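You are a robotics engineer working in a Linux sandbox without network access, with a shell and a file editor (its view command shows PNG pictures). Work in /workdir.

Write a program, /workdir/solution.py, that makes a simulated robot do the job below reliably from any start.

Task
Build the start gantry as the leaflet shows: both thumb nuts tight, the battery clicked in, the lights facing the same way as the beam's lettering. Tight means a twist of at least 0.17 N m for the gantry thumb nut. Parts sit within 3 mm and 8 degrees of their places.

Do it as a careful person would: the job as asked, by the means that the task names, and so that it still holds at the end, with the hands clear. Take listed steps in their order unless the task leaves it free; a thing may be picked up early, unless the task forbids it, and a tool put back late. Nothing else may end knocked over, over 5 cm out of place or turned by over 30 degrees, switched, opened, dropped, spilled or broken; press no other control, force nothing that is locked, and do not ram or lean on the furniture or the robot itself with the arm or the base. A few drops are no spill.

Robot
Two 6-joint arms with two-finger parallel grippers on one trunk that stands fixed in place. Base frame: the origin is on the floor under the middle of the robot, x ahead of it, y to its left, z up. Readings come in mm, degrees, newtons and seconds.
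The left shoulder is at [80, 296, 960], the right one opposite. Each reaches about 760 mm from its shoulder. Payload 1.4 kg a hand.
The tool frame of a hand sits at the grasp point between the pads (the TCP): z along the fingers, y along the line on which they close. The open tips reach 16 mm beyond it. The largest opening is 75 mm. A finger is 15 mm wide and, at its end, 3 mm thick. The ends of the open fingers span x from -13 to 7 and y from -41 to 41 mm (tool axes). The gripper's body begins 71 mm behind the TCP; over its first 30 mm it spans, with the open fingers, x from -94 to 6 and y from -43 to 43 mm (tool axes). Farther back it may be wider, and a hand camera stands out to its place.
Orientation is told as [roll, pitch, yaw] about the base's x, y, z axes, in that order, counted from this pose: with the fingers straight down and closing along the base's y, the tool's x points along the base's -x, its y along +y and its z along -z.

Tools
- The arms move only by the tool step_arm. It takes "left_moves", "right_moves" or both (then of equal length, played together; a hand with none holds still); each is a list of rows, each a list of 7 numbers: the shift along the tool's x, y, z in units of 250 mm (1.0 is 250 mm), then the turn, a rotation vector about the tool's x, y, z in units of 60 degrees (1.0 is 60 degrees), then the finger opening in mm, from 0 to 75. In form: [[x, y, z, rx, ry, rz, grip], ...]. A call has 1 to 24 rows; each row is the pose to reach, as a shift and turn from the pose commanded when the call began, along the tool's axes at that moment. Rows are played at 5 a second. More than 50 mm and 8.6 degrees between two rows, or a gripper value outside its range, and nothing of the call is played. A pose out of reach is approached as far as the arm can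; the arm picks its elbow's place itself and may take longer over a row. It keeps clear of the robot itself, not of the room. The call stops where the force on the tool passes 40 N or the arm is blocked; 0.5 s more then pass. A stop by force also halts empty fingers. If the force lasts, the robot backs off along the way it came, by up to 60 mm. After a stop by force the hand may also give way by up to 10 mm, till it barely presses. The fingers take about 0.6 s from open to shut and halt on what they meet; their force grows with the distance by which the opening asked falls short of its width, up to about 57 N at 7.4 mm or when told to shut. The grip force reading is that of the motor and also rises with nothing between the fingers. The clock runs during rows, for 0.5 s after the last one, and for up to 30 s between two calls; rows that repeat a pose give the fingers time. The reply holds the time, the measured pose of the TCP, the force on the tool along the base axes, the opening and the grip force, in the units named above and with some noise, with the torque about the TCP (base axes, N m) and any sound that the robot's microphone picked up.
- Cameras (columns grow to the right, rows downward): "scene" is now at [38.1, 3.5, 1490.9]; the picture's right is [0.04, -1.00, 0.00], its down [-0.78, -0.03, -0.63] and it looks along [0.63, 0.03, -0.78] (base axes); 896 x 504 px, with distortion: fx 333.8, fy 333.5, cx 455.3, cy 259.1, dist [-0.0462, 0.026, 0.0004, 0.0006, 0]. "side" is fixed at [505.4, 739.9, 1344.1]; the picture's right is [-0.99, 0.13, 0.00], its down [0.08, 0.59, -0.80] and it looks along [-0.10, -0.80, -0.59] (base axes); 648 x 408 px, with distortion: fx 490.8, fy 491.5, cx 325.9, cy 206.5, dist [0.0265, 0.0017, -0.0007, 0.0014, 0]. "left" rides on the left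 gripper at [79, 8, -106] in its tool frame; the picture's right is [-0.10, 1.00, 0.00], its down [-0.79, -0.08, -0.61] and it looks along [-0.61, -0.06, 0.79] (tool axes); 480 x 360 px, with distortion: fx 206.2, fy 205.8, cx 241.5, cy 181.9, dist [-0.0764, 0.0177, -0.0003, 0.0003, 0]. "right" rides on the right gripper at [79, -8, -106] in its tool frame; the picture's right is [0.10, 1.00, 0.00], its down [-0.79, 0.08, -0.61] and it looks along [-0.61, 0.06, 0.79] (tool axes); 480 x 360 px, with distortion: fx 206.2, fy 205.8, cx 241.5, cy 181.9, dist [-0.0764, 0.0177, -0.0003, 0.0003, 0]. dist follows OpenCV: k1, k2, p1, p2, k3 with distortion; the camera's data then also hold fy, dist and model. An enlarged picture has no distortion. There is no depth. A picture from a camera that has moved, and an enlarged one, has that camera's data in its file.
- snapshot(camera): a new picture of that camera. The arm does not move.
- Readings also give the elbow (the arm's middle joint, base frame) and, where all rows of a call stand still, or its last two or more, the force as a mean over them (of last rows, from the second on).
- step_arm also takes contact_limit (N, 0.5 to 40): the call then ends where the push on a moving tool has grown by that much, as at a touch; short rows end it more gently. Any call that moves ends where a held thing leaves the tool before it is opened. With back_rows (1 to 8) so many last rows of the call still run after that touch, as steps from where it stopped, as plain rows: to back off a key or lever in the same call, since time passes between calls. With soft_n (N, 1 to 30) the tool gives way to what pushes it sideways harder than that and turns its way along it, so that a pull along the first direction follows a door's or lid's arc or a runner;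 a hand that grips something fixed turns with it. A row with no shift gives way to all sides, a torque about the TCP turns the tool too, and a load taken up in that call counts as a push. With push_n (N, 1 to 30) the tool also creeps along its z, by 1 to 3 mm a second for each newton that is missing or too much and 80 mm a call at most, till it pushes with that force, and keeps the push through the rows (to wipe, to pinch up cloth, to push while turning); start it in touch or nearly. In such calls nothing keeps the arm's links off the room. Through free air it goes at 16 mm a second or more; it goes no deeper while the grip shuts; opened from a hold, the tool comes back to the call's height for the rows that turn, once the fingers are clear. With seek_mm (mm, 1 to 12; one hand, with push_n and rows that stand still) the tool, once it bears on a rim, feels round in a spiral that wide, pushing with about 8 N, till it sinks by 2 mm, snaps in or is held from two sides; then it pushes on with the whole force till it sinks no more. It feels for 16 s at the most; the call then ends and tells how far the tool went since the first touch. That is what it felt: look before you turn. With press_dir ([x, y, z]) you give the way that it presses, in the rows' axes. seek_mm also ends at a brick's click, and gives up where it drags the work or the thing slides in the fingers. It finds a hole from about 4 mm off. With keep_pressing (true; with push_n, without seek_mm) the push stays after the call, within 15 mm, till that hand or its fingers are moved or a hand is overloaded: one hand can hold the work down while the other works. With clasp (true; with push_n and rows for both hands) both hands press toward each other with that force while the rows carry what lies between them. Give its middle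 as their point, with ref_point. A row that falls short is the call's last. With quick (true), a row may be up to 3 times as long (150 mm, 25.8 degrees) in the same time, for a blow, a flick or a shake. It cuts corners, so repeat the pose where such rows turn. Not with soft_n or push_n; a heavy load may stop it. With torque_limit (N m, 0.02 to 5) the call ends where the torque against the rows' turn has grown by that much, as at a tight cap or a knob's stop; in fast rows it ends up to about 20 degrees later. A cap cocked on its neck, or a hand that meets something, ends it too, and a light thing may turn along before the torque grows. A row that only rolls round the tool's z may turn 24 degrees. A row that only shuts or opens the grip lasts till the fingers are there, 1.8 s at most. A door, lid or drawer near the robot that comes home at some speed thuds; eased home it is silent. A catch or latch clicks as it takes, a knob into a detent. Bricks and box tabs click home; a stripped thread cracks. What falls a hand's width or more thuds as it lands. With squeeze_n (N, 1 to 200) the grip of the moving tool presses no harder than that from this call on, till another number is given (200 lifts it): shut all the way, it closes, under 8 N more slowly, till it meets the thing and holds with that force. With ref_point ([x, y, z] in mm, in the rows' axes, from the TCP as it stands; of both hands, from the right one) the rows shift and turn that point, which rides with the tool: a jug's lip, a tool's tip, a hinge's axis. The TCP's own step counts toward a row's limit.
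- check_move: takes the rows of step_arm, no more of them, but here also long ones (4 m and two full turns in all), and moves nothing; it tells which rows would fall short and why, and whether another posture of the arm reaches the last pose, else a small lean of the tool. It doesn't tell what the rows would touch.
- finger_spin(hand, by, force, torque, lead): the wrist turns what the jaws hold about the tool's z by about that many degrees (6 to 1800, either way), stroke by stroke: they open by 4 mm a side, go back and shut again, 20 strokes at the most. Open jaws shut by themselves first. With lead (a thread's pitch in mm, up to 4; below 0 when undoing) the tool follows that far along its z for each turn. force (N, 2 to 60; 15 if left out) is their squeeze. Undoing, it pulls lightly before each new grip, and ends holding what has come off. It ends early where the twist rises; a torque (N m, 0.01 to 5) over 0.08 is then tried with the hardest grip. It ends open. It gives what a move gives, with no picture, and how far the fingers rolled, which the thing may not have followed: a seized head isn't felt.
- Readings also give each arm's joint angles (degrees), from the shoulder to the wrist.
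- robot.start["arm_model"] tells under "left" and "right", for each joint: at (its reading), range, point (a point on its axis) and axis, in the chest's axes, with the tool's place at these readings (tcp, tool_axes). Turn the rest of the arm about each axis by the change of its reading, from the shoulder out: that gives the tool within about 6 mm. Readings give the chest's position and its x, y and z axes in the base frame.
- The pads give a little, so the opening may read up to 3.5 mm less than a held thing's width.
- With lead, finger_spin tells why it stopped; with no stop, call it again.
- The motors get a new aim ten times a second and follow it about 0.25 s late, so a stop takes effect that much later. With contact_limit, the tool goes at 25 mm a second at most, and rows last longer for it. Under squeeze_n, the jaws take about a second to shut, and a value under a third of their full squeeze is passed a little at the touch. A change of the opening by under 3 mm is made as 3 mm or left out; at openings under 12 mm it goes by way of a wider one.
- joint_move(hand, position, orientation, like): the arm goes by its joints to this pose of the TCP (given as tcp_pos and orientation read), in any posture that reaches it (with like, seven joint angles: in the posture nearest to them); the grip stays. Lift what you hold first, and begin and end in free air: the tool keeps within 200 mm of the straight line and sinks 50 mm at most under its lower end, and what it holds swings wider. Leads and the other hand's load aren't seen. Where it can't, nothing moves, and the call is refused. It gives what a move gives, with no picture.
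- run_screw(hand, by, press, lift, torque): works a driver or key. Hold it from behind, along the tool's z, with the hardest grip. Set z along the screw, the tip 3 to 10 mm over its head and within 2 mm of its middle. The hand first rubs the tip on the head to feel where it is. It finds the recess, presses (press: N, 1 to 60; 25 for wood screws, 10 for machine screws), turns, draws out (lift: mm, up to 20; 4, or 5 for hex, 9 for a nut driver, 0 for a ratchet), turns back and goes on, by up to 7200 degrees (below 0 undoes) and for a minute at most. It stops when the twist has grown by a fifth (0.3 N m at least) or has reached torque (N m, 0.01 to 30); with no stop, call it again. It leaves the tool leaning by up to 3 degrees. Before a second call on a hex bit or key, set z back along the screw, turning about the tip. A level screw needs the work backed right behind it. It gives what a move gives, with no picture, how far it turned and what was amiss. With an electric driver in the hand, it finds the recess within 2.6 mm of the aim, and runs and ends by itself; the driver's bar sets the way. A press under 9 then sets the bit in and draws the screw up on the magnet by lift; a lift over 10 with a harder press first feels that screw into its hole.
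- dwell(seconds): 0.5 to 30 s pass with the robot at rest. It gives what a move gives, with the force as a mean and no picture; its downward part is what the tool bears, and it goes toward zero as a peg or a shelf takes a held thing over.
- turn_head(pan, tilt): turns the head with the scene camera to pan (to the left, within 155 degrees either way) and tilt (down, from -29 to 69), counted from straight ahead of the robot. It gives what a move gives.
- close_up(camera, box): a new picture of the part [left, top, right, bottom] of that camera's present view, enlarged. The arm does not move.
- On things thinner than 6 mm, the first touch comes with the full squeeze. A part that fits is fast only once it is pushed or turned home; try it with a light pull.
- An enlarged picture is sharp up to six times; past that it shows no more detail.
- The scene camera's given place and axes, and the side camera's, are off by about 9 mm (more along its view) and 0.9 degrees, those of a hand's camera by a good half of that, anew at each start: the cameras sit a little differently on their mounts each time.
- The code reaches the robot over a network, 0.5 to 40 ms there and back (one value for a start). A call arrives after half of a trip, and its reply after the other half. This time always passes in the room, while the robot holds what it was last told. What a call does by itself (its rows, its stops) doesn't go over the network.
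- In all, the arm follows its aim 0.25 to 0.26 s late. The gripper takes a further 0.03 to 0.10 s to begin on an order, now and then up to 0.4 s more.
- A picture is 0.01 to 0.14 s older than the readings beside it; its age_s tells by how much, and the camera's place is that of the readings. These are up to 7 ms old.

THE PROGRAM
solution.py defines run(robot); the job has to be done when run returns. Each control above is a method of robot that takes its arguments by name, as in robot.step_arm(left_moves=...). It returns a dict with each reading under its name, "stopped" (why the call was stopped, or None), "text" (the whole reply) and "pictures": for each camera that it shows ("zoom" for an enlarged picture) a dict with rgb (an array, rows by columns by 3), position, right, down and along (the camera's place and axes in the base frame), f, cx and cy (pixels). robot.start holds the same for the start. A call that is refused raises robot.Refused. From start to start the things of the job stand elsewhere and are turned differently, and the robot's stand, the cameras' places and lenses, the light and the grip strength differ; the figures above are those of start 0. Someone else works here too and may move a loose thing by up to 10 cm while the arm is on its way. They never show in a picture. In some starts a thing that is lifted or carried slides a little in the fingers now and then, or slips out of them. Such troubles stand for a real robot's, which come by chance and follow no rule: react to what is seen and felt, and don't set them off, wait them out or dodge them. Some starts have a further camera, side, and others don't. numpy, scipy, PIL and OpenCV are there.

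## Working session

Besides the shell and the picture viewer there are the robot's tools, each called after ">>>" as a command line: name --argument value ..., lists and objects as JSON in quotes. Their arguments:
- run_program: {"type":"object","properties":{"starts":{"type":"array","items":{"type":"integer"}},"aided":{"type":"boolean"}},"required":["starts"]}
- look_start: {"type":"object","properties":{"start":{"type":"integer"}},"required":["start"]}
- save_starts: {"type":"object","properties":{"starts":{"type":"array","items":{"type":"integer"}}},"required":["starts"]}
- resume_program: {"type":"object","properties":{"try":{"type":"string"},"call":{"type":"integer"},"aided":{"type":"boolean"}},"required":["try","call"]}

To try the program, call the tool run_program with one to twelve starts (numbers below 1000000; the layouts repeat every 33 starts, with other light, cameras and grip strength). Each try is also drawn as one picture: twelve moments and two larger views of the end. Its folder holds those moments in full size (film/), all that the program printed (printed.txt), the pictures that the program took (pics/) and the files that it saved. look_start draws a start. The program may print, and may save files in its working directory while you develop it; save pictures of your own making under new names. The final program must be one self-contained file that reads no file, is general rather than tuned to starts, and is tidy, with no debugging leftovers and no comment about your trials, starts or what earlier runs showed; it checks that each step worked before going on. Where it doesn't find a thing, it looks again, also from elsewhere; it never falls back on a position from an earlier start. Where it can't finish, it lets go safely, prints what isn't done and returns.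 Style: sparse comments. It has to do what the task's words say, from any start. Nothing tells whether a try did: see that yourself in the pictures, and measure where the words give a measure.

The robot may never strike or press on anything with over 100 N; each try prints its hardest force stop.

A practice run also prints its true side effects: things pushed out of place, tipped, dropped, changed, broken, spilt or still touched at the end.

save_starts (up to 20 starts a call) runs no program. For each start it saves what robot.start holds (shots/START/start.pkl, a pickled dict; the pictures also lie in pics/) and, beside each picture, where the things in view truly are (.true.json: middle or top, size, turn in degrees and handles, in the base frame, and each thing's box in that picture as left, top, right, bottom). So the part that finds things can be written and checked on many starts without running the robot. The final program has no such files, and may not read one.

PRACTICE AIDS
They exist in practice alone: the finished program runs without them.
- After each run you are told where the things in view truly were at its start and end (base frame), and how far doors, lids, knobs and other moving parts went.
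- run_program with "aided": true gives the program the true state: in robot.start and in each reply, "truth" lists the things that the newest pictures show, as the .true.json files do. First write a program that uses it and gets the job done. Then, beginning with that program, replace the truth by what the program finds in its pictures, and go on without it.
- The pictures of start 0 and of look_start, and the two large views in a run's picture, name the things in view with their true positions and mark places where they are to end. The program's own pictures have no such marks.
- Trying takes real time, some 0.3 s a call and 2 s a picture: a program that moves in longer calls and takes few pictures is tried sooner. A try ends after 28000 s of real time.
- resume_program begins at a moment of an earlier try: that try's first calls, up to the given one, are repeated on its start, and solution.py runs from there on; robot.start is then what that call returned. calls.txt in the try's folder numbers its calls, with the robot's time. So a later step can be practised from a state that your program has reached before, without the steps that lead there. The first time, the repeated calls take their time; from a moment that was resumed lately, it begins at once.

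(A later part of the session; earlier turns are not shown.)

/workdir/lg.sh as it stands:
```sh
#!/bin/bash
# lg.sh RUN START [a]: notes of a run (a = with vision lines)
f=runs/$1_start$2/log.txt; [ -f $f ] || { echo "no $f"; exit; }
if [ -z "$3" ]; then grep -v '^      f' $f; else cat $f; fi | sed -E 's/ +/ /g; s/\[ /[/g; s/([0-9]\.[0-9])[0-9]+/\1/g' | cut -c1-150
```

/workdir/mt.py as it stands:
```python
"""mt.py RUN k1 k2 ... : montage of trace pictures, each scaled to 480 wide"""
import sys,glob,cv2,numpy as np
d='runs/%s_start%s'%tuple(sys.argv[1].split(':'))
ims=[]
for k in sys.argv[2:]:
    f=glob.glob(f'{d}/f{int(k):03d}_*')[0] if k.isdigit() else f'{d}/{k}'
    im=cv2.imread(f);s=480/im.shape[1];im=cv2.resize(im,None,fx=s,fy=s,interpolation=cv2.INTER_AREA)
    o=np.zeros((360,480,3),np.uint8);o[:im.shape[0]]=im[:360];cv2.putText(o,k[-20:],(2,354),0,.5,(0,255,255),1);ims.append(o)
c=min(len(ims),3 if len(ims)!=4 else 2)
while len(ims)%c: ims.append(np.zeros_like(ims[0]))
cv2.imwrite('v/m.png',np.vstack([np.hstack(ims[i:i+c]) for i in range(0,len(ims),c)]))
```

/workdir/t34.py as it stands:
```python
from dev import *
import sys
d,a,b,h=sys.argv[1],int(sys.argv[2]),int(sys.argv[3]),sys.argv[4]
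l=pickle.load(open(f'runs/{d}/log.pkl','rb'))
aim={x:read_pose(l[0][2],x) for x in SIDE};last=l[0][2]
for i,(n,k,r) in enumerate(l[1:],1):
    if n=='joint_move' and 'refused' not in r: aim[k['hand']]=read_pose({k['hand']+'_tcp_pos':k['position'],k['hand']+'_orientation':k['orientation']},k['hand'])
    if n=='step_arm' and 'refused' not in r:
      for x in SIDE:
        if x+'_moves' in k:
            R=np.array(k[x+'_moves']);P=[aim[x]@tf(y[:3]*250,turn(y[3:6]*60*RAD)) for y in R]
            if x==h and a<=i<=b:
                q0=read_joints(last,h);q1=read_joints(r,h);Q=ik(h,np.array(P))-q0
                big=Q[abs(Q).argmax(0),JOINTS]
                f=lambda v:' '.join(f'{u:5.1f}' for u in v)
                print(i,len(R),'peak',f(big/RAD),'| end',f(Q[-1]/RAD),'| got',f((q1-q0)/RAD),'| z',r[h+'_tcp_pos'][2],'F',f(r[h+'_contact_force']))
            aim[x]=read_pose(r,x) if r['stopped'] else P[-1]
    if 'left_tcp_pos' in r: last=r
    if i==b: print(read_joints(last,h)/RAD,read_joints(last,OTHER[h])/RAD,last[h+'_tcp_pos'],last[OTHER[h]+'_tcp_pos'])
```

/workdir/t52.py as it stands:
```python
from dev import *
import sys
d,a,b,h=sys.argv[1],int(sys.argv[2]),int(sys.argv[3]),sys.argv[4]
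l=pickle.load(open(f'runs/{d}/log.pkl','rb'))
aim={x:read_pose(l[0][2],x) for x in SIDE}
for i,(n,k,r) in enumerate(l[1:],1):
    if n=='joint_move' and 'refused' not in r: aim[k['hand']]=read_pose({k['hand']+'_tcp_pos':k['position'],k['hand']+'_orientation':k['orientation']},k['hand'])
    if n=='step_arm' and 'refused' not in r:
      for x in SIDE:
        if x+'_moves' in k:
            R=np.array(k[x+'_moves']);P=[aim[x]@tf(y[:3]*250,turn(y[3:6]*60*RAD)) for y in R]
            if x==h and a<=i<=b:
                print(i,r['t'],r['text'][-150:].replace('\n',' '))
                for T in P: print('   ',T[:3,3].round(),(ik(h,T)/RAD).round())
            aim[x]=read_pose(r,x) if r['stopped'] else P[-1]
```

```bash
cd /workdir; ./lg.sh 031 90 | grep -v "stroke off\|   nut\| nut \[\|aligned\|sunk\|seen \|felt\|lowered\|pressed\|witness\|carry sag" | head -70; for s in 65 67; do ./lg.sh 031 $s | grep -B3 -A3 "SAYS.*[fF]orce" | head -12; done
```

```text
 60 [55] site [370. -30.] 90 cost 8.7 from [539.9 -45.8]
 60 [55] site beam [97.3 99. ]
 60 [55] == staging flag blocking True later None left 12.2 to [385.8 216. 749. ]
 79 [66] width 16.9 of 18 force 50.1
 95 [78] put down at height 0.6 off [-4.2 -4.9 1.7 -1.7 0.9 -0.1 ]
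 98 [82] leaving beam None
 98 [82] leaving nut 1 None
 129 [109] width 5.7 of 6 force 49.4
 130 [110] width 5.7 of 6 force 49.6
 151 [123] base off site [4.0 1.9 -0.0 -0.1 0.2 0.2]
 151 [123] == shove beam left 4.6 tilt 45 by [-80.5 46.5 0. ] 3
 187 [146] leaving nut 1 None
 187 [147] == tower 1: left cost 1.9 tilt 38 stop None
 201 [157] width 23.4 of 24 force 50.3
 235 [210] seated ['left camera', 'right camera'] [0.3 0.0 -0.6 0.3 -0.0 1.5]
 235 [211] == tower 2: left cost 1.6 tilt 52 stop None
 254 [227] width 23.6 of 24 force 50.4
 291 [285] seated ['left camera', 'right camera'] [0.2 0.1 1.4 0.0 0.1 0.6]
 291 [286] == beam: left cost 8.5 tilt 0 stop [500. 200. 740.]
 314 [302] width 25.5 of 26 force 50.3
 330 [314] put down at height -1.2 off [-3.2 0.3 -0.0 0.3 0.7 0.0]
 334 [319] == beam: left cost 2.8 tilt 15 stop None
 338 [323] ['nut 2'] seem gone in left camera
 345 [329] width 25.6 of 26 force 49.8
 374 [380] seated ['left camera', 'right camera'] [0.5 -0.9 0.6 0.1 0.1 0.1]
 374 [381] == shove nut 1 left 6.4 tilt 62 by [-80.5 46.5 0. ] 3
 409 [406] == nut 1: left cost 3.1 tilt 38 stop None
 420 [416] width 24.6 of 25.2 force 49.5
 455 [469] seated ['left camera', 'right camera'] [0.3 -0.0 0.3 -0.9 -0.5 0.4]
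 455 [469] == screw nut 1 left stroke 234.0
 680 [566] SAYS stopped in row 24 (left hand): the torque grew by the amount asked; the commanded pose is []
 680 [567] stopped stopped in row 24 (left hand): the torque grew by the amount a
 688 [573] width 24.4 of 25.2 force 49.6
 699 [582] twists [0. 0.3 0.3 0.3 0.3 0.3 0.3 0.3 0.3 0.4 ] turned 8.6
 702 [587] seated ['left camera'] [0.2 -0.0 1. -0.4 -1.3 0.0]
 702 [588] == nut 2: right cost 2.9 tilt 30 stop None
 715 [596] TROUBLE the nut 2 is no longer there
 719 [601] == nut 2: right cost 4.1 tilt 30 stop None
 726 [606] TROUBLE the nut 2 is not free to be taken so
 728 [610] == nut 2: right cost 4.2 tilt 30 stop None
 736 [615] TROUBLE the nut 2 is not free to be taken so
 740 [620] == nut 2: right cost 3.8 tilt 0 stop None
 749 [627] TROUBLE the nut 2 is no longer there
 753 [632] == nut 2: right cost 4.1 tilt 30 stop None
 756 [635] TROUBLE the nut 2 does not lie as expected
 758 [639] == shove nut 2 left 5.9 tilt 30 by [80.5 -46.5 0. ] 3
 791 [663] == shove nut 2 left 9.8 tilt 30 by [26.5 -45.9 0. ] 3
 817 [681] == shove nut 2 left 9.8 tilt 30 by [26.5 -45.9 0. ] 3
 843 [700] == shove nut 2 left 9.8 tilt 30 by [-0. -53. 0.] 3
 868 [718] == shove nut 2 left 9.8 tilt 30 by [-0. -53. 0.] 3
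 894 [737] == shove nut 2 left 9.8 tilt 30 by [-0. -53. 0.] 3
 921 [758] TROUBLE no way was found to bring the nut 2 to its place
 924 [764] TROUBLE no way was found to bring the nut 2 to its place
 926 [770] TROUBLE no way was found to bring the nut 2 to its place
 1391 [1191] == flag: right cost 1.9 tilt 30 stop None
 1410 [1206] width 17.0 of 18 force 57.0
 1418 [1212] witness merit 0.9 of 8 from [-75.4 163.3 153.2]
 1424 [1216] SAYS stopped in row 3 (right hand): the force on the tool passed its limit at 40 N (the reading []
 1426 [1218] TROUBLE stopped in row 3 (right hand): the force on the tool passed its limit at 40 N (the readings are from after the stop); the command
 1435 [1227] witness merit 0.9 of 10 from [-114.3 169.4 118.6 ]
 1444 [1242] aligned 1 [0.1 0.0 14.5 -0.0 0.1 0.4] way [0.1 0.1] sd [0.2 0.3 0.2 0.1 0.1 0.1]
 1031 [782] width 25.2 of 26.0 force 53.9
 1045 [794] put down at height 0.4 off [-1.9 0.2 0.6 -0.3 0.5 -0.0]
 1049 [799] == battery: left cost 10.9 tilt 46 stop [368.5 399.9 748.5 ]
 1057 [806] SAYS stopped in row 4 (left hand): the force on the tool passed its limit at 40 N (the readings []
 1058 [807] TROUBLE stopped in row 4 (left hand): the force on the tool passed its limit at 40 N (the readings are from after the stop); the commanded
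 1061 [812] == battery: left cost 11.6 tilt 52 stop [391.5 360.0 753. ]
 1077 [825] width 16.3 of 17.0 force 53.7
```

```bash
cd /workdir && for s in 49 59 65 66 67 68 73 75 82 92 98; do echo "-- $s"; ./lg.sh 031 $s | grep "TROUBLE\|shove\|REFUSED\|SAYS" | grep -v "torque\|snap\|click" | cut -c1-130; done
```

```text
-- 49
-- 59
-- 65
 733 [609] TROUBLE the nut 2 is no longer there
 742 [619] TROUBLE the nut 2 does not lie as expected
 1424 [1216] SAYS stopped in row 3 (right hand): the force on the tool passed its limit at 40 N (the reading []
 1426 [1218] TROUBLE stopped in row 3 (right hand): the force on the tool passed its limit at 40 N (the readings are from after th
-- 66
 101 [72] SAYS stopped in row 12 (right hand): the held thing left the tool; the commanded pose is now th []
 102 [73] TROUBLE stopped in row 12 (right hand): the held thing left the tool; the commanded pose is now the measured one
 160 [117] == shove battery left 6.3 tilt 55 by [-46.5 80.5 0. ] 3
 274 [243] TROUBLE the tower 2 has slipped in the fingers
 279 [250] TROUBLE the tower 2 has slipped in the fingers
 350 [314] TROUBLE the tower 2 has slipped in the fingers
-- 67
 1057 [806] SAYS stopped in row 4 (left hand): the force on the tool passed its limit at 40 N (the readings []
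 1058 [807] TROUBLE stopped in row 4 (left hand): the force on the tool passed its limit at 40 N (the readings are from after the 
 1137 [874] TROUBLE the battery does not lie as expected
 1351 [1096] TROUBLE the green light is no longer there
 1356 [1105] TROUBLE the green light does not lie as expected
-- 68
-- 73
 77 [61] TROUBLE the flag does not lie as expected
 104 [84] TROUBLE the flag is no longer there
 264 [249] TROUBLE the tower 2 has slipped in the fingers
 283 [267] TROUBLE the tower 2 was not seen over its place
 302 [287] TROUBLE the tower 2 was not seen over its place
 1154 [932] SAYS stopped in row 6 (left hand): the held thing left the tool; the commanded pose is now the []
 1155 [933] TROUBLE stopped in row 6 (left hand): the held thing left the tool; the commanded pose is now the measured one
 1235 [1002] TROUBLE the battery does not lie as expected
-- 75
 317 [339] TROUBLE the nut 1 is not free to be taken so
 324 [349] TROUBLE the nut 1 is no longer there
 332 [358] TROUBLE the nut 1 does not lie as expected
-- 82
 347 [363] TROUBLE the nut 1 is not free to be taken so
 1025 [804] SAYS stopped in row 6 (left hand): the held thing left the tool; the commanded pose is now the []
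 1025 [805] TROUBLE stopped in row 6 (left hand): the held thing left the tool; the commanded pose is now the measured one
 1281 [1092] TROUBLE the yellow light is no longer there
 1286 [1101] TROUBLE the yellow light does not lie as expected
-- 92
 194 [204] TROUBLE the tower 2 has slipped in the fingers
 243 [274] TROUBLE the beam is no longer there
 248 [286] TROUBLE the beam does not lie as expected
 269 [295] TROUBLE the beam does not lie as expected
-- 98
 1020 [777] SAYS stopped in row 7 (left hand): the held thing left the tool; the commanded pose is now the []
 1021 [778] TROUBLE stopped in row 7 (left hand): the held thing left the tool; the commanded pose is now the measured one
```

```bash
cd /workdir && ./lg.sh 031 90 a | sed -n '/== beam: left cost 8.5/,/width 25.6/p' | cut -c1-110; ./lg.sh 031 90 a | sed -n '/== nut 2: right cost 2.9/,/\[663\]/p' | cut -c1-110; ls runs/031_start90/film
```

```text
 291 [286] == beam: left cost 8.5 tilt 0 stop [500. 200. 740.]
 f142 292 t303 left beam b0.8 c0.9 L778 [-0.5 -3.3 -1.3 -0.1 -0. -0.3] id
 f143 292 t303 left beam b0.8 c0.9 L777 [-0.5 -3.3 -1. -0.2 -0. -0.3]
 f144 295 t307 left beam b0.8 c0.9 L625 [-0. 0.5 -0.4 0.2 0. -0. ]
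 f145 297 t309 left beam b0.8 c0.9 L478 [-0. -0.3 0.1 0.1 0. 0.2]
 314 [302] width 25.5 of 26 force 50.3
 f146 304 t315 left beam b0.8 c0.9 L453 [0.1 -0.2 0.4 -0.2 0. -0.3]
 f147 308 t325 left beam b0.8 c0.9 L453 [0.1 -0. 0. 0.1 -0.2 0.1]
 f148 309 t325 left base b0.7 c0.9 L193 [2.4 2.3 -1.8 0.1 -0.3 -0.4]
 330 [314] put down at height -1.2 off [-3.2 0.3 -0.0 0.3 0.7 0.0]
 f149 318 t334 left beam b0.8 c0.9 L654 [2.4 0. -0. 0.6 0.1 0.4] id
 f150 318 t334 left beam b0.8 c0.9 L654 [2.4 -0.1 -0.2 0.4 0. 0.4]
 334 [319] == beam: left cost 2.8 tilt 15 stop None
 f151 322 t338 left beam b0.8 c0.9 L702 [0.1 0. -0.3 0.4 0.3 -0.1] id
 f152 322 t338 left beam b0.8 c0.9 L702 [0.2 -0. -0.3 0.4 0.1 -0.1]
 338 [323] ['nut 2'] seem gone in left camera
 f153 324 t338 left nut 2 b0.3 c-0.4 L70 [-0.1 1.9 12.6 -76.4 -55.5 53.7] id
 f154 326 t342 left beam b0.8 c0.9 L590 [-0.2 0.1 0.1 0.1 0. -0.2]
 f155 328 t344 left beam b0.8 c0.9 L490 [0.1 0.7 0.1 -0. -0. 0. ]
 345 [329] width 25.6 of 26 force 49.8
 702 [588] == nut 2: right cost 2.9 tilt 30 stop None
 f249 593 t712 right nut 2 b0.8 c0.9 L149 [-3.5 2.8 -0.2 2.4 0.7 9. ] id
 f250 593 t712 right nut 2 b0.7 c0.9 L147 [-3.4 2.4 -0.1 0.8 0.2 -1.2]
 f251 596 t715 right nut 2 b0.0 c-0.9 L140 [0.1 0. 0.1 0. -0. 0. ]
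 715 [596] TROUBLE the nut 2 is no longer there
 719 [601] == nut 2: right cost 4.1 tilt 30 stop None
 f252 605 t726 right nut 2 b0.0 c-0.9 L71 [17.5 -5.3 12.3 -77.4 51.4 42.4] id
 f253 605 t726 right nut 2 b0.7 c0.8 L43 [20.4 -41.4 0.2 -0.2 -0.1 2.7]
 726 [606] TROUBLE the nut 2 is not free to be taken so
 728 [610] == nut 2: right cost 4.2 tilt 30 stop None
 f254 614 t736 right nut 2 b0.7 c0.9 L147 [-8.1 -2.4 -0.7 2. -0. 10.6] id
 f255 614 t736 right nut 2 b0.8 c0.9 L149 [-8.4 -3.2 0.1 2.7 0.2 -8. ]
 736 [615] TROUBLE the nut 2 is not free to be taken so
 740 [620] == nut 2: right cost 3.8 tilt 0 stop None
 f256 624 t747 right nut 2 b0.8 c0.9 L154 [2.4 -0.6 2. -1.9 -0.5 1.9] id
 f257 624 t747 right nut 2 b0.8 c0.9 L152 [2. 0.3 3.3 -0.5 -0.5 -0.7]
 f258 627 t749 right nut 2 b0.2 c-0.7 L153 [0.4 0.4 0.4 0.1 -0. 1.8]
 749 [627] TROUBLE the nut 2 is no longer there
 753 [632] == nut 2: right cost 4.1 tilt 30 stop None
 f259 635 t756 right nut 2 b0.7 c0.7 L71 [7.4 6.2 12.9 114.5 49.8 -129.4] id
 756 [635] TROUBLE the nut 2 does not lie as expected
 758 [639] == shove nut 2 left 5.9 tilt 30 by [80.5 -46.5 0. ] 3
 f260 644 t769 left nut 2 b0.8 c0.8 L128 [2.7 3.1 2.3 -0.9 2. -9.2] id
 f261 644 t769 left nut 2 b0.8 c0.8 L127 [2.9 2.8 1.8 -1.8 2.5 -8.7]
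 f262 647 t771 left nut 2 b0.7 c0.7 L72 [-0.7 -1.7 1. -0.6 1.5 -0.3]
 f263 650 t774 left nut 2 b0.7 c0.6 L125 [-2.5 2. 2.7 -1. 0.5 -1.4]
 f264 662 t791 scene nut 2 b0.7 c0.9 L140 [0. 0. 0. 0. 0. 0.] id
 791 [663] == shove nut 2 left 9.8 tilt 30 by [26.5 -45.9 0. ] 3
00_0s.png
01_30s.png
02_76s.png
03_104s.png
04_149s.png
05_212s.png
06_301s.png
07_422s.png
08_592s.png
09_693s.png
10_816s.png
11_927s.png
```

```bash
cd /workdir && python3 mt.py 031:90 153 249 251 252 253 254 256 258 259
```

```text
(no output)
```

View /workdir/v/m.png

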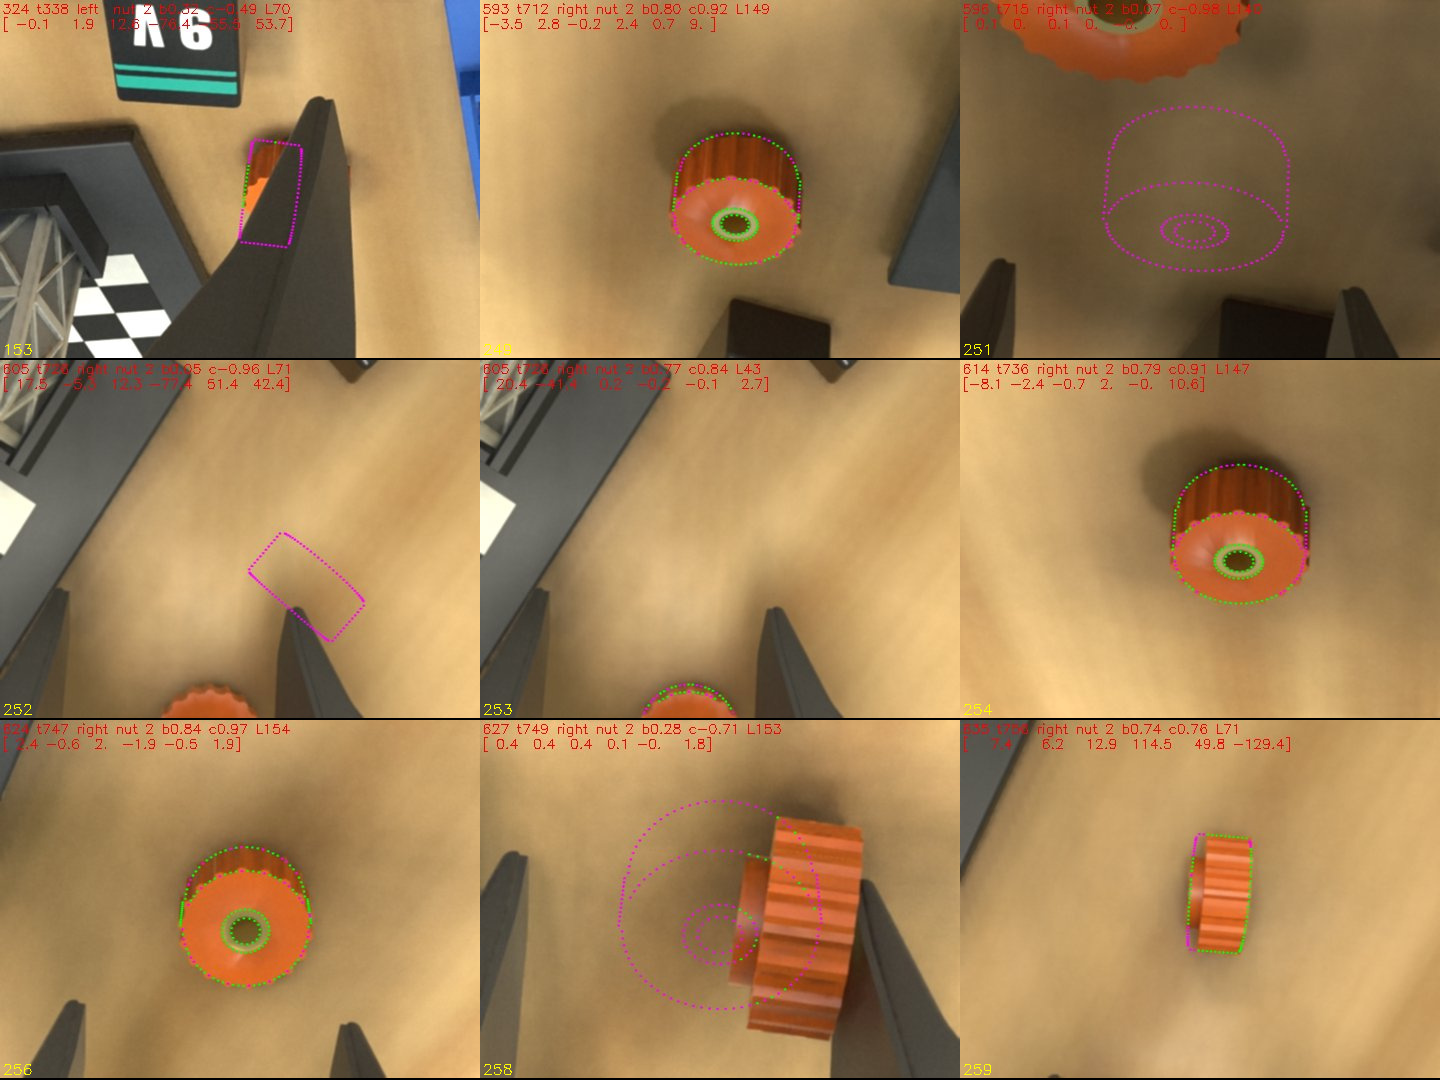

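```bash
cd /workdir && python3 t52.py 031_start90 620 627 right | cut -c1-100 | grep -v "^    " ; python3 t34.py 031_start90 620 628 right; python3 t52.py 031_start90 625 625 right | cut -c1-70; sed -n '/^def nut_shape/,/^def /p' src/b_shapes.py
```

```text
620 745.2 s z of: [10.0, -10.0] chest position: [-0.0, -0.0, 959.9] chest axes: [[1.0, 0.0, 0.0], [0
621 746.1 s z of: [10.0, -10.0] chest position: [-0.0, -0.0, 959.9] chest axes: [[1.0, 0.0, 0.0], [0
625 748.8 s z of: [10.0, -10.0] chest position: [-0.0, -0.0, 959.9] chest axes: [[1.0, 0.0, 0.0], [0
620 24 peak   4.9  33.1 -49.3  39.4 -21.6 143.1 | end   4.9  33.1 -49.3  39.4 -21.6 143.1 | got   4.5  32.9 -49.0  39.6 -20.7 141.9 | z 819.9 F  -2.0  -1.7  -0.8
621 2 peak   0.4  -1.0   0.9  -1.2  -0.9   1.2 | end   0.2  -1.0   0.9  -1.2   0.1   0.5 | got  -0.0   0.1   0.1  -0.4  -0.0   0.5 | z 818.3 F   6.9   4.7  -0.2
625 6 peak   0.1  -1.6   6.8  -8.6   0.6   1.1 | end   0.0   0.3   5.8  -7.4   0.3   0.4 | got  -0.1   1.9   6.6  -8.6   0.0   0.6 | z 772.4 F   2.5   1.1  -2.6
628 2 peak  -0.1  -0.1   0.3  -0.2   0.0   0.1 | end  -0.1  -0.1   0.3  -0.2   0.0   0.1 | got  -0.1  -0.2   0.8  -0.3  -0.0   0.1 | z 770.5 F  -3.0  -1.3   0.0
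[ 37.35  71.71 -49.72  65.26   3.86 104.81] [ 24.19 -26.07  30.12  71.51  -0.5   -1.58] [459.1, 72.0, 770.5] [216.1, 367.2, 996.0]
625 748.8 s z of: [10.0, -10.0] chest position: [-0.0, -0.0, 959.9] ch
    [465.  80. 815.] [ 37.  68. -52.  68.   4. 105.]
    [460.  76. 785.] [ 37.  71. -51.  67.   4. 105.]
    [460.  76. 777.] [ 37.  71. -50.  65.   4. 105.]
    [460.  76. 777.] [ 37.  71. -50.  65.   4. 105.]
    [460.  76. 777.] [ 37.  71. -50.  65.   4. 105.]
    [462.  77. 790.] [ 37.  70. -51.  67.   4. 105.]
def nut_shape():
    """The rims run through the middle of the knurl, and the sides along its crests."""
    s = Shape(1.0, 2.0, 0.45)
    s.prism(ring(D('nutr', 12.1), 36), D('nut0', 0.5), D('nut1', 12.0), ORANGE)
    for side in s.edges[2::3]:
        side[:, :2] *= D('crest', 1.035)
    s.mark(ring(D('insr', 4.6), 16), D('insz', 12.3), ANY)
    s.mark(ring(D('nutbore', 2.8), 16), D('insz', 12.3), ANY)
    return s.done()


def battery_shape():
```

```bash
cd /workdir && python3 t34.py 031_start65 1211 1217 right; python3 t52.py 031_start65 1215 1215 right | cut -c1-70;  python3 t34.py 031_start67 799 807 left; ./lg.sh 031 67 a | sed -n '/== battery: left cost 10.9/,/TROUBLE/p' | cut -c1-110; ./lg.sh 031 65 a | sed -n '/1410 \[1206\]/,/TROUBLE/p' | cut -c1-110
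```

```text
1215 4 peak  -1.0  -3.2   6.0  -5.8   1.7  -1.6 | end  -0.7  -1.8   4.9  -4.7   0.6  -0.6 | got  -0.1  -1.0   4.1  -3.3   0.3  -0.4 | z 918.0 F  -4.2  -3.2  -2.5
1217 5 peak  -0.0   0.4  -3.9   3.6   0.0   0.1 | end  -0.0   0.1  -2.7   2.7  -0.0   0.1 | got  -0.0   0.1  -2.2   2.3   0.0  -0.0 | z 926.6 F  -1.3  -1.3  -0.9
[ 45.34  42.82 -31.3   59.89  22.23 -39.4 ] [ 10.66  23.32  32.33  40.9  -67.6  -53.19] [381.8, 78.4, 926.6] [360.3, 186.4, 932.9]
1215 1423.6  row 3 (right hand): the force on the tool passed its limi
    [389.  79. 929.] [ 44.  41. -27.  55.  24. -41.]
    [389.  79. 929.] [ 44.  41. -27.  55.  24. -41.]
    [389.  79. 929.] [ 44.  41. -27.  55.  24. -41.]
    [388.  78. 922.] [ 45.  42. -28.  56.  23. -40.]
799 5 peak   3.9  -3.8  -6.8  10.6   3.7   4.9 | end   3.4  -2.2  -5.6   9.6   2.7   4.0 | got   3.5  -2.4  -5.6   9.3   2.3   4.0 | z 838.6 F   2.2   1.4  -0.4
803 9 peak  -6.3   4.1   9.9 -16.6  -3.2  -7.7 | end  -5.9   2.8   9.2 -15.7  -2.2  -6.6 | got  -5.9   2.7   9.5 -16.1  -2.0  -7.0 | z 784.4 F  -1.9  -1.7   0.6
805 5 peak  -2.6   2.3   3.2  -6.0  -2.3  -3.4 | end  -2.3   1.0   2.5  -5.1  -1.3  -2.4 | got  -1.7   0.6   2.2  -3.6  -0.8  -1.9 | z 774.1 F   0.8   0.5   0.8
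807 2 peak   0.0   0.0   0.0  -0.0   0.0   0.0 | end   0.0   0.0   0.0  -0.0   0.0   0.0 | got   0.0   0.0  -0.0  -0.0  -0.0  -0.0 | z 774.2 F   0.7  -0.3   0.5
[ 23.51  56.18   4.02  50.39 -43.5  -58.19] [-20.18 -26.03  29.56  65.29  -1.2    1.12] [420.9, 302.6, 774.2] [245.1, -370.8, 1002.1]
 1049 [799] == battery: left cost 10.9 tilt 46 stop [368.5 399.9 748.5 ]
 f293 802 t1053 left battery b0.4 c0.2 L221 [-0.6 -0.2 0.1 -0.3 -0. -0.1] id
 f294 802 t1053 left battery b0.4 c0.2 L221 [-0.6 -0.2 0.1 -0.3 -0. -0.1]
 f295 805 t1056 left battery b0.6 c0.1 L119 [0.1 0.8 0.6 -0.6 -0.3 0.4]
 1057 [806] SAYS stopped in row 4 (left hand): the force on the tool passed its limit at 40 N (the readings []
 1058 [807] TROUBLE stopped in row 4 (left hand): the force on the tool passed its limit at 40 N (the readings
 1410 [1206] width 17.0 of 18 force 57.0
 f483 1208 t1412 right flag b0.7 c0.4 L142 [1.2 0.1 -0.4 0.1 -0.3 -0.4]
 f484 1211 t1418 right flag b0.8 c-0.3 L146 [0.1 -0.2 -0.2 -1.2 -0.1 0. ]
 f485 1212 t1418 right beam b0.5 c-0.1 L89 [1.3 -0.8 -0.2 -0.1 -0.1 -0.1]
 1418 [1212] witness merit 0.9 of 8 from [-75.4 163.3 153.2]
 f486 1215 t1422 left base b0.8 c0.8 L1357 [0.6 -0.6 0.8 0.2 0.1 0.2]
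 1424 [1216] SAYS stopped in row 3 (right hand): the force on the tool passed its limit at 40 N (the reading [
 1426 [1218] TROUBLE stopped in row 3 (right hand): the force on the tool passed its limit at 40 N (the readin
```

```bash
cd /workdir && ./lg.sh 031 66 a | awk '$1>=255 && $1<=352 || /^ f/' | sed -n '/== tower 2/,/\[314\]/p' | grep "tower 2\|TROUBLE\|==\|put down" | cut -c1-100 | head -40; echo; ./lg.sh 031 73 a | sed -n '/== tower 2/,/\[287\]/p' | cut -c1-100 | tail -32
```

```text
 298 [269] == tower 2: left cost 5.7 tilt 45 stop [380. 320. 740.]
 f109 272 t302 left tower 2 b0.8 c0.8 L187 [-0.5 1.5 -0.3 0. -0.1 -0.2] id
 f110 272 t302 left tower 2 b0.8 c0.8 L187 [0. 0.9 -0.6 -0. -0.1 -0.2]
 f111 275 t304 left tower 2 b0.7 c0.7 L162 [0. 0.2 -0.2 0.3 0. -0. ]
 f112 278 t307 left tower 2 b0.8 c0.8 L116 [0.2 1.1 -0.4 0.2 0.2 0. ]
 f113 282 t311 left tower 2 b0.8 c0.9 L114 [-0.4 0.2 -0. -0. 0.2 -0.2]
 f114 286 t319 left tower 2 b0.8 c0.5 L114 [-0.3 1. 0.1 0.5 0.2 0.2]
 326 [293] put down at height 0.1 off [-1.8 -11.9 1.0 -3.3 0.4 -0.0]
 f116 297 t330 left tower 2 b0.8 c0.9 L178 [-1.6 -4.2 0.5 0.3 0.2 -3.2] id
 f117 297 t330 left tower 2 b0.8 c0.9 L178 [-1.6 -4.2 0.5 0.3 0.2 -3.2]
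 330 [298] == tower 2: left cost 1.9 tilt 45 stop None
 f118 302 t338 left tower 2 b0.8 c0.9 L275 [1. 0.3 0.2 -0.5 0.1 -0.1] id
 f119 302 t338 left tower 2 b0.8 c0.9 L275 [1.1 0.2 0.1 -0.2 0.2 -0. ]
 f120 305 t341 left tower 2 b0.7 c0.2 L264 [1.1 0.4 0. 0. -0. -0. ]
 f121 307 t342 left tower 2 b0.7 c0.2 L236 [0.7 0. 0.3 -0. -0. -0. ]
 f122 310 t345 left tower 2 b0.6 c0.2 L234 [1.2 -1.3 -0.9 -1.8 -1.2 -0.1]
 f123 313 t350 left tower 2 b0.5 c0.0 L233 [0.2 -0.2 0. -0.8 0. -0.1]
 f124 314 t350 left tower 2 b0.5 c0.2 L238 [2.2 -37.5 -27.8 -18.1 -1.4 1.5]
 350 [314] TROUBLE the tower 2 has slipped in the fingers

 1680 [1479] aligned 2 [-0.7 0.2 15.2 0.3 -0.1 -0.4] way [0.1 0.1] sd [0.5 0.1 0.2 0.1 0.3 0.2]
 1682 [1480] sunk [-0.4 2.3 10.4 0.7 -0.1 -1.1]
 1687 [1481] wiggled [-0.1 0.5 1.4 -0.2 -0.9 -0.7 ]
 f593 1483 t1687 right beam b0.6 c0.6 L838 [-1.8 0.4 -0.2 -0.3 -0.2 0.2]
 f594 1483 t1687 right flag b0.7 c-0.4 L192 [-0.3 -0. -0.1 -0.1 0. -0.1]
 f595 1485 t1687 scene beam b0.7 c0.8 L541 [0.6 -0.7 0.1 0. -0.3 0.1]
 1687 [1485] seen [0.2 1.9 1.4 -0.2 -0.7 -0.8]
 1687 [1485] felt [0.1 0.1 1.1 -0.2 -0.7 -0.8]
 f596 1488 t1689 right beam b0.6 c0.6 L848 [-1. 0.4 -1.1 -0.2 -0.1 0.4]
 f597 1488 t1689 right flag b0.7 c-0.1 L189 [0.5 -0.2 -0.2 -0.1 0.5 -0.1]
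 f598 1490 t1689 scene beam b0.7 c0.8 L534 [0.5 -0.9 0.2 0. -0.2 -0.2]
 1689 [1490] pressed [0.1 0.4 0.7 -0.7 -0.7 -0.7]
 f599 1496 t1694 right beam b0.8 c1.0 L843 [1.8 -1. 0.2 -0. -0.2 0.4]
 f600 1496 t1694 right flag b0.8 c0.2 L367 [1. 0. 0.1 -0.1 -0.4 -0.9]
 f601 1498 t1694 scene beam b0.7 c0.8 L638 [-0.4 0.4 -0.1 0. -0.3 -0.2]
 f602 1498 t1694 scene flag b0.8 c0.8 L419 [-0.4 -0.2 -0.4 0.1 0.2 -0.1]
 1694 [1498] seated ['right camera', 'scene camera'] [0.2 -0.0 -0.2 -0.1 -0.0 -0.4]
 f603 1502 t1701 scene beam b0.7 c0.8 L1385 [0.1 0. -0. 0. -0.4 0. ]
 f604 1502 t1701 scene battery b0.7 c0.4 L221 [0.2 -0. 0.3 0.3 0.8 -0. ]
 1701 [1502] seated ['scene camera'] [0.0 0.1 0.4 -0.7 0.2 0. ]
 f605 1504 t1701 scene beam b0.8 c0.8 L1502 [0.1 -0. -0.1 0. -0.3 0.1]
 f606 1504 t1701 scene red light b0.7 c0.7 L196 [0.8 -0.2 -1.3 0.1 1.2 -0.1]
 1701 [1504] seated ['scene camera'] [0.2 0.0 -0.1 -1.1 0.0 -0.0]
 f607 1506 t1701 scene beam b0.8 c0.8 L1514 [0.1 0. -0.1 0. -0.3 0. ]
 f608 1506 t1701 scene green light b0.7 c0.8 L196 [0.7 0.1 -1.3 0.7 1.2 0.2]
 1701 [1506] seated ['scene camera'] [-0.0 0.0 -0.1 -1.1 0.5 0.1]
 f609 1508 t1701 scene beam b0.7 c0.8 L1527 [0.1 0. 0. 0. -0.3 0. ]
 f610 1508 t1701 scene yellow light b0.6 c0.7 L205 [0.4 0.5 -0.5 1.1 1. 0.8]
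 1701 [1508] seated ['scene camera'] [-0.4 0.0 0.0 -1.0 0.8 0.7 ]
 f611 1510 t1701 scene beam b0.8 c0.8 L1289 [0. -0. 0. 0. -0.3 0. ]
 f612 1510 t1701 scene flag b0.8 c0.9 L450 [1.3 -0.5 -2.4 0. 0.4 -0.5]
 1701 [1510] seated ['scene camera'] [0.3 0.1 -0.7 -0.4 -0.0 -0.4]
```

```bash
cd /workdir && for s in 66 73 92; do ./lg.sh 031 $s a | grep -B3 "TROUBLE the tower" | cut -c1-90; echo; done
```

```text
 f100 239 t269 left tower 2 b0.6 c0.3 L237 [0.1 -0. -0.2 -0.3 -0.3 -0. ]
 f101 242 t274 left tower 2 b0.5 c0.0 L236 [0.1 -0.1 -0. -0.7 0.1 -0.1]
 f102 243 t274 left tower 2 b0.5 c0.2 L242 [1. -36.7 -27.5 -19.8 -0.7 1. ]
 274 [243] TROUBLE the tower 2 has slipped in the fingers
 f103 249 t279 left tower 2 b0.5 c0.2 L240 [0.8 -36.9 -27.3 -19.9 -0.5 1. ]
 f104 250 t279 left tower 2 b0.5 c0.2 L253 [0. -11.5 -30.9 -7.4 -0.2 0.2]
 279 [250] TROUBLE the tower 2 has slipped in the fingers
--
 f122 310 t345 left tower 2 b0.6 c0.2 L234 [1.2 -1.3 -0.9 -1.8 -1.2 -0.1]
 f123 313 t350 left tower 2 b0.5 c0.0 L233 [0.2 -0.2 0. -0.8 0. -0.1]
 f124 314 t350 left tower 2 b0.5 c0.2 L238 [2.2 -37.5 -27.8 -18.1 -1.4 1.5]
 350 [314] TROUBLE the tower 2 has slipped in the fingers

 263 [246] width 23.5 of 24 force 59.6
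 f117 248 t264 left tower 2 b0.5 c-0.1 L261 [2.2 0. -1.6 0.1 -0. -0.1]
 f118 249 t264 left tower 2 b0.5 c0.0 L200 [-15.3 0.6 -26.8 0.4 17.2 0. ]
 264 [249] TROUBLE the tower 2 has slipped in the fingers
--
 f123 264 t280 right tower 2 b0.2 c0.3 L169 [13. -1.4 1.3 -0.1 -0.4 2. ]
 f124 264 t280 right tower 2 b0.6 c0.1 L185 [21.3 -5.2 2.4 -0.3 -0.7 4.1]
 f125 266 t280 scene base b0.8 c0.8 L878 [-0.2 -0.9 0. -0.1 -0. 0.2]
 283 [267] TROUBLE the tower 2 was not seen over its place
--
 f130 284 t299 right tower 2 b0.4 c0.2 L229 [9.2 -2.2 -3. 0.3 0.8 2.3]
 f131 284 t299 right tower 2 b0.6 c0.1 L186 [21.4 -2.9 -3. -0.1 -0.5 1.9]
 f132 286 t299 scene base b0.8 c0.9 L1037 [-0.6 0.6 0. -0. -0. 0.3]
 302 [287] TROUBLE the tower 2 was not seen over its place

 f105 200 t188 left tower 2 b0.6 c-0.0 L241 [0.7 -0.3 -0.3 -0.4 -0.4 -0.1]
 f106 203 t194 left tower 2 b0.6 c-0.2 L243 [0.2 0.2 0. 0.1 -0.2 0. ]
 f107 204 t194 left tower 2 b0.5 c-0.0 L197 [-61.2 5.1 -20.8 2.8 30.1 -1.1]
 194 [204] TROUBLE the tower 2 has slipped in the fingers
```

```bash
cd /workdir && python3 - <<'E'
import glob,cv2,numpy as np
L=[(66,100),(66,101),(66,102),(73,117),(73,123),(73,124),(92,105),(92,106),(92,107)]
ims=[cv2.resize(cv2.imread(glob.glob(f'runs/031_start{s}/f{k:03d}_*')[0]),(480,360)) for s,k in L]
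cv2.imwrite('v/m.png',np.vstack([np.hstack(ims[i:i+3]) for i in (0,3,6)]))
E
sed -n '/^def tower_shape/,/^def /p' src/b_shapes.py; sed -n '1,75p' src/b_shapes.py
```

```text
def tower_shape():
    s = Shape(1.5, 4.0)
    w = D('towerw', 12.0)
    s.box(-w, w, -w, w, D('tower0', 0), D('tower1', TOWER), GREY, radius=D('towerr', 0.71))
    for F, z in ((tf(), TOWER), (tf(R=rx(math.pi)), 0)):
        s.mark(ring(D('bore', 3.4), 16), z, ANY, F)
    return s.done()


def nut_shape():


# ---------------------------------------------------------------- the parts' shapes

ANY, RED, YELLOW, GREEN, ORANGE, BLUE, GREY, DARK, GLOSSY, WHITE, TEAL, WOOD, SHADE, CHEQUER = range(14)


def ring(radius, n=24, centre=(0, 0)):
    a = np.arange(n) * 2 * math.pi / n
    return np.c_[np.cos(a), np.sin(a)] * radius + centre


def rectangle(x0, x1, y0, y1):
    return np.array([(x0, y0), (x1, y0), (x1, y1), (x0, y1)], float)


def sides(outline):
    """Start, vector and outward normal of each side of an anticlockwise outline."""
    d = np.roll(outline, -1, 0) - outline
    return outline, d, unit(np.c_[d[:, 1], -d[:, 0]])


def lifted(xy, z):
    xy = np.atleast_2d(xy)
    return np.c_[xy, np.full(len(xy), float(z))]


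class Shape:
    """Convex solids and painted marks, sampled along their edges and over their skin; true within `rough` mm.

    A face that is seen flatter than `gloss` (a sine) mirrors the background and vanishes in it."""

    def __init__(self, step, grain, rough=0.2, gloss=0.0):
        self.step, self.grain, self.rough, self.gloss = step, grain, rough, gloss
        self.hulls, self.blocks, self.edges, self.skin = [], [], [], []

    def line(self, F, a, b, n1, n2, out, colour, radius=0.0, crease=True):
        length = np.linalg.norm(b - a)
        n = max(1, round(length / self.step))
        R = F[:3, :3]
        rest = np.r_[R @ unit(b - a), R @ n1, R @ n2, R @ out, radius, crease, colour, length / n, len(self.edges)]
        points = apply(F, a + np.outer((np.arange(n) + 0.5) / n, b - a))
        self.edges.append(np.c_[points, np.tile(rest, (n, 1))])

    def patch(self, F, corner, u, v, normal, colour, outline=None):
        nu, nv = (max(1, round(np.linalg.norm(d) / self.grain)) for d in (u, v))
        a, b = (g.reshape(-1, 1) for g in np.meshgrid((np.arange(nu) + 0.5) / nu, (np.arange(nv) + 0.5) / nv))
        P = corner + a * u + b * v
        if outline is not None:
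            start, _, out = sides(outline)
            P = P[(P[:, :2] @ out.T <= (start * out).sum(1)).all(1)]
        rest = np.r_[F[:3, :3] @ normal, np.linalg.norm(np.cross(u, v)) / (nu * nv), colour]
        self.skin.append(np.c_[apply(F, P), np.tile(rest, (len(P), 1))])

    def prism(self, outline, z0, z1, colour, F=tf(), radius=0.0, edges=True, block=True):
        start, d, out = sides(outline)
        lo, hi = outline.min(0), outline.max(0)
        normals = np.vstack([lifted(out, 0), EZ, -EZ]) @ F[:3, :3].T
        offsets = np.r_[(start * out).sum(1), z1, -z0] - 0.3 * radius - 0.15
        self.hulls.append((normals, offsets + normals @ F[:3, 3]))
        if block:
            self.blocks.append((F @ tf(np.r_[(lo + hi) / 2, (z0 + z1) / 2]), np.r_[hi - lo, z1 - z0] / 2))
        for z, n in ((z0, -EZ), (z1, EZ)):
            self.patch(F, np.r_[lo, z], (hi - lo)[0] * EX, (hi - lo)[1] * EY, n, colour, outline)
        core = outline - radius * (out + np.roll(out, 1, 0))
        out = lifted(out, 0)
        for i, (a, b) in enumerate(zip(core, np.roll(core, -1, 0))):
            self.patch(F, np.r_[start[i], z0], np.r_[d[i], 0], (z1 - z0) * EZ, out[i], colour)
            if edges:
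                low, high, sharp = z0 + radius, z1 - radius, radius < 0.7
                for z, n in ((low, -EZ), (high, EZ)):
                    self.line(F, np.r_[a, z], np.r_[b, z], out[i], n, out[i] + n, colour, radius, sharp)
                self.line(F, np.r_[a, low], np.r_[a, high], out[i], out[i - 1], out[i] + out[i - 1], colour,
                          radius, sharp and len(outline) == 4)
```

View /workdir/v/m.png

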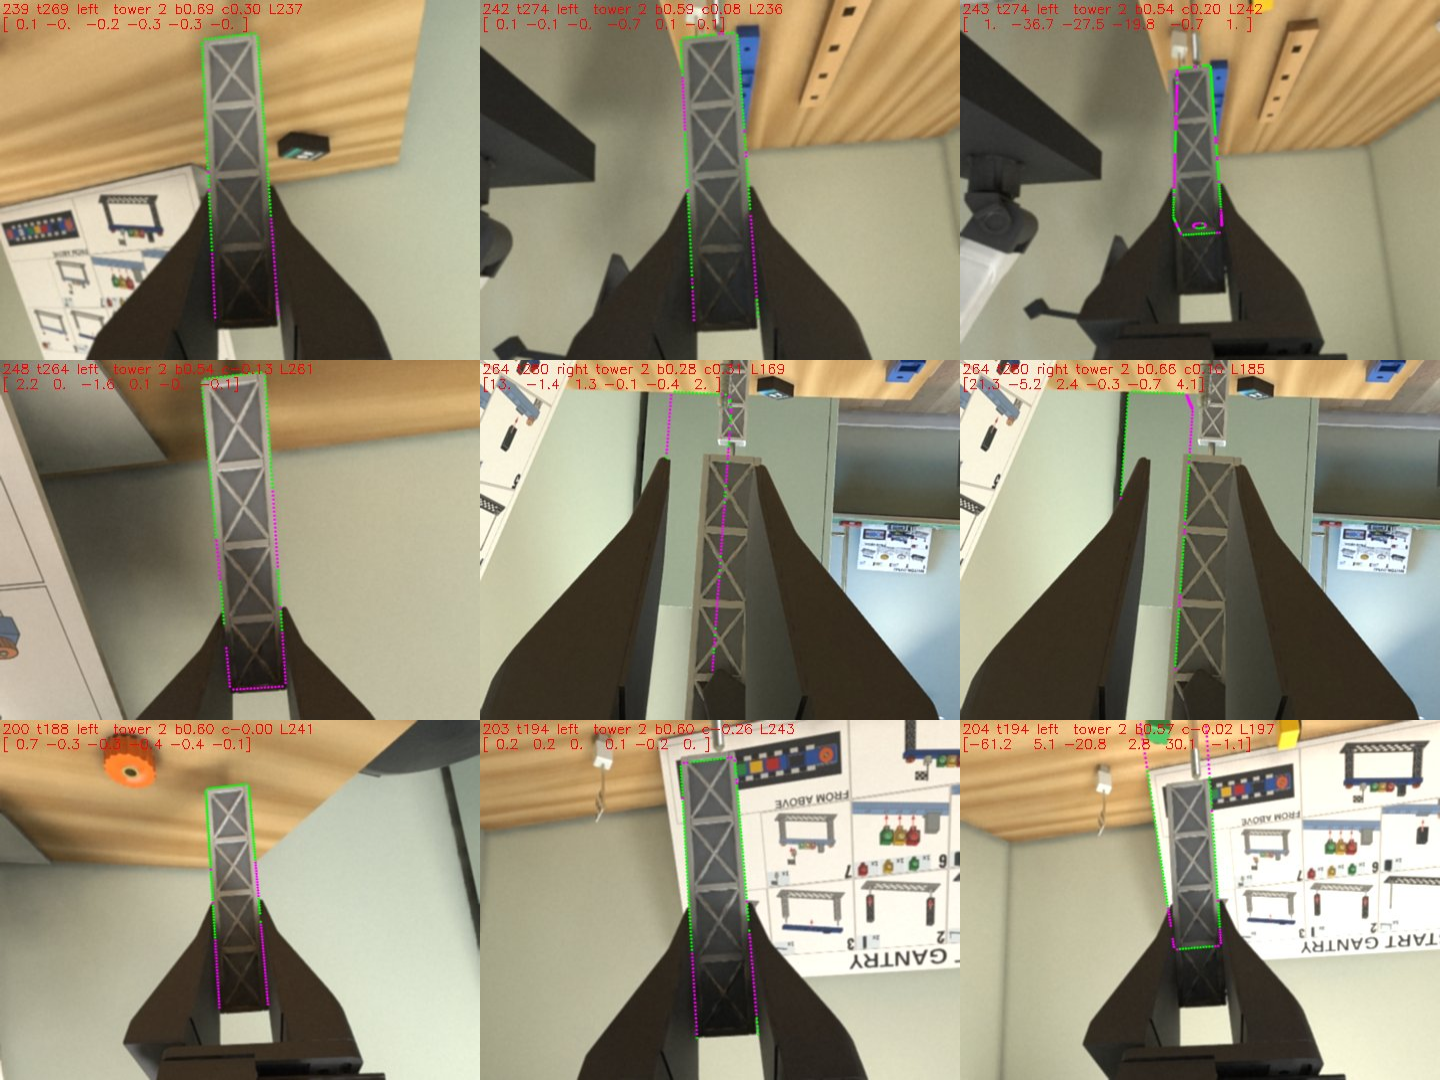

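```bash
cd /workdir && ls runs/031_start90/pics | grep -E "^(0?59[1-3]|0?62[3-7]|0?63[3-5]|0?64[2-9]|0?650|0?66[0-2]|0?6[67][0-9])_" | grep png | tr '\n' ' '; ./lg.sh 031 90 a | sed -n '/\[663\]/,$p' | grep "nut 2" | cut -c1-90 | head -30
```

```text
633_zoom.png 634_zoom.png 635_zoom.png 643_zoom.png 647_zoom.png 648_zoom.png 662_zoom.png 663_zoom.png 667_zoom.png 668_zoom.png 672_zoom.png 673_zoom.png 675_zoom.png 679_zoom.png  791 [663] == shove nut 2 left 9.8 tilt 30 by [26.5 -45.9 0. ] 3
 f265 666 t798 left nut 2 b0.8 c0.7 L96 [-2.3 2.3 0.8 -0.1 0.2 0.7] id
 f266 666 t798 left nut 2 b0.8 c0.7 L96 [-2.2 1.3 -0.2 -0.1 0.2 0.8]
 f267 669 t801 left nut 2 b0.8 c0.7 L96 [-1.3 -0.3 1.3 -0.1 -0.2 -0.2]
 f268 671 t803 left nut 2 b0.8 c0.7 L97 [-0.4 0.9 1.1 -0.9 -0.5 -0.2]
 f269 680 t817 scene nut 2 b0.7 c0.9 L142 [0. 0. 0. 0. 0. 0.] id
 817 [681] == shove nut 2 left 9.8 tilt 30 by [26.5 -45.9 0. ] 3
 f270 684 t824 left nut 2 b0.7 c0.7 L71 [-0.7 2. 1.1 0.2 -0.4 1.6] id
 f271 684 t824 left nut 2 b0.7 c0.7 L71 [-0.6 1.6 0.7 0.5 -0.3 1.2]
 f272 687 t827 left nut 2 b0.7 c0.6 L71 [-0.8 -1. -0.9 0.6 -0.4 1.3]
 f273 690 t829 left nut 2 b0.7 c0.5 L71 [-0.6 -0.7 -0.5 -0. -0.2 0.5]
 f274 699 t843 scene nut 2 b0.7 c0.9 L142 [0. 0. 0. 0. 0. 0.] id
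 843 [700] == shove nut 2 left 9.8 tilt 30 by [-0. -53. 0.] 3
 f275 703 t850 left nut 2 b0.7 c0.8 L71 [0.9 2.7 0.5 1. -1.8 3.9] id
 f276 703 t850 left nut 2 b0.7 c0.8 L71 [0.9 2.6 0.4 1.3 -2. 3.4]
 f277 706 t853 left nut 2 b0.7 c0.7 L71 [-1.6 0. 1.5 0.2 0.1 -0.3]
 f278 708 t854 left nut 2 b0.5 c0.4 L71 [-0.1 0.1 -0.4 0.2 -0.3 -0.4]
 f279 717 t868 scene nut 2 b0.7 c0.9 L142 [0. 0. 0. 0. 0. 0.] id
 868 [718] == shove nut 2 left 9.8 tilt 30 by [-0. -53. 0.] 3
 f280 721 t876 left nut 2 b0.7 c0.8 L71 [0.6 2.1 0.5 1. -1.8 3.8] id
 f281 721 t876 left nut 2 b0.7 c0.8 L71 [0.6 2. 0.6 1.2 -2. 3.2]
 f282 724 t878 left nut 2 b0.7 c0.6 L71 [-0.8 -1.9 -0.8 -0.4 -0.8 0.6]
 f283 727 t881 left nut 2 b0.5 c0.3 L71 [-0.4 -0.7 -0. 0.2 -0.2 -0.6]
 f284 736 t894 scene nut 2 b0.7 c0.9 L142 [0. 0. 0. 0. 0. 0.] id
 894 [737] == shove nut 2 left 9.8 tilt 30 by [-0. -53. 0.] 3
 f285 740 t902 left nut 2 b0.7 c0.8 L70 [0.7 1.9 0.5 1. -1.9 3.9] id
 f286 740 t902 left nut 2 b0.7 c0.8 L70 [0.6 2. 0.8 1.1 -2.1 3.3]
 f287 743 t904 left nut 2 b0.7 c0.6 L71 [-0.5 -1.7 -0.7 -0.5 -0.8 0.6]
 f288 746 t907 left nut 2 b0.5 c0.4 L71 [-0.4 -1.4 -0.7 0.5 -0.3 -0.6]
 f289 755 t921 scene nut 2 b0.7 c0.9 L142 [0. 0. 0. 0. 0. 0.] id
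```

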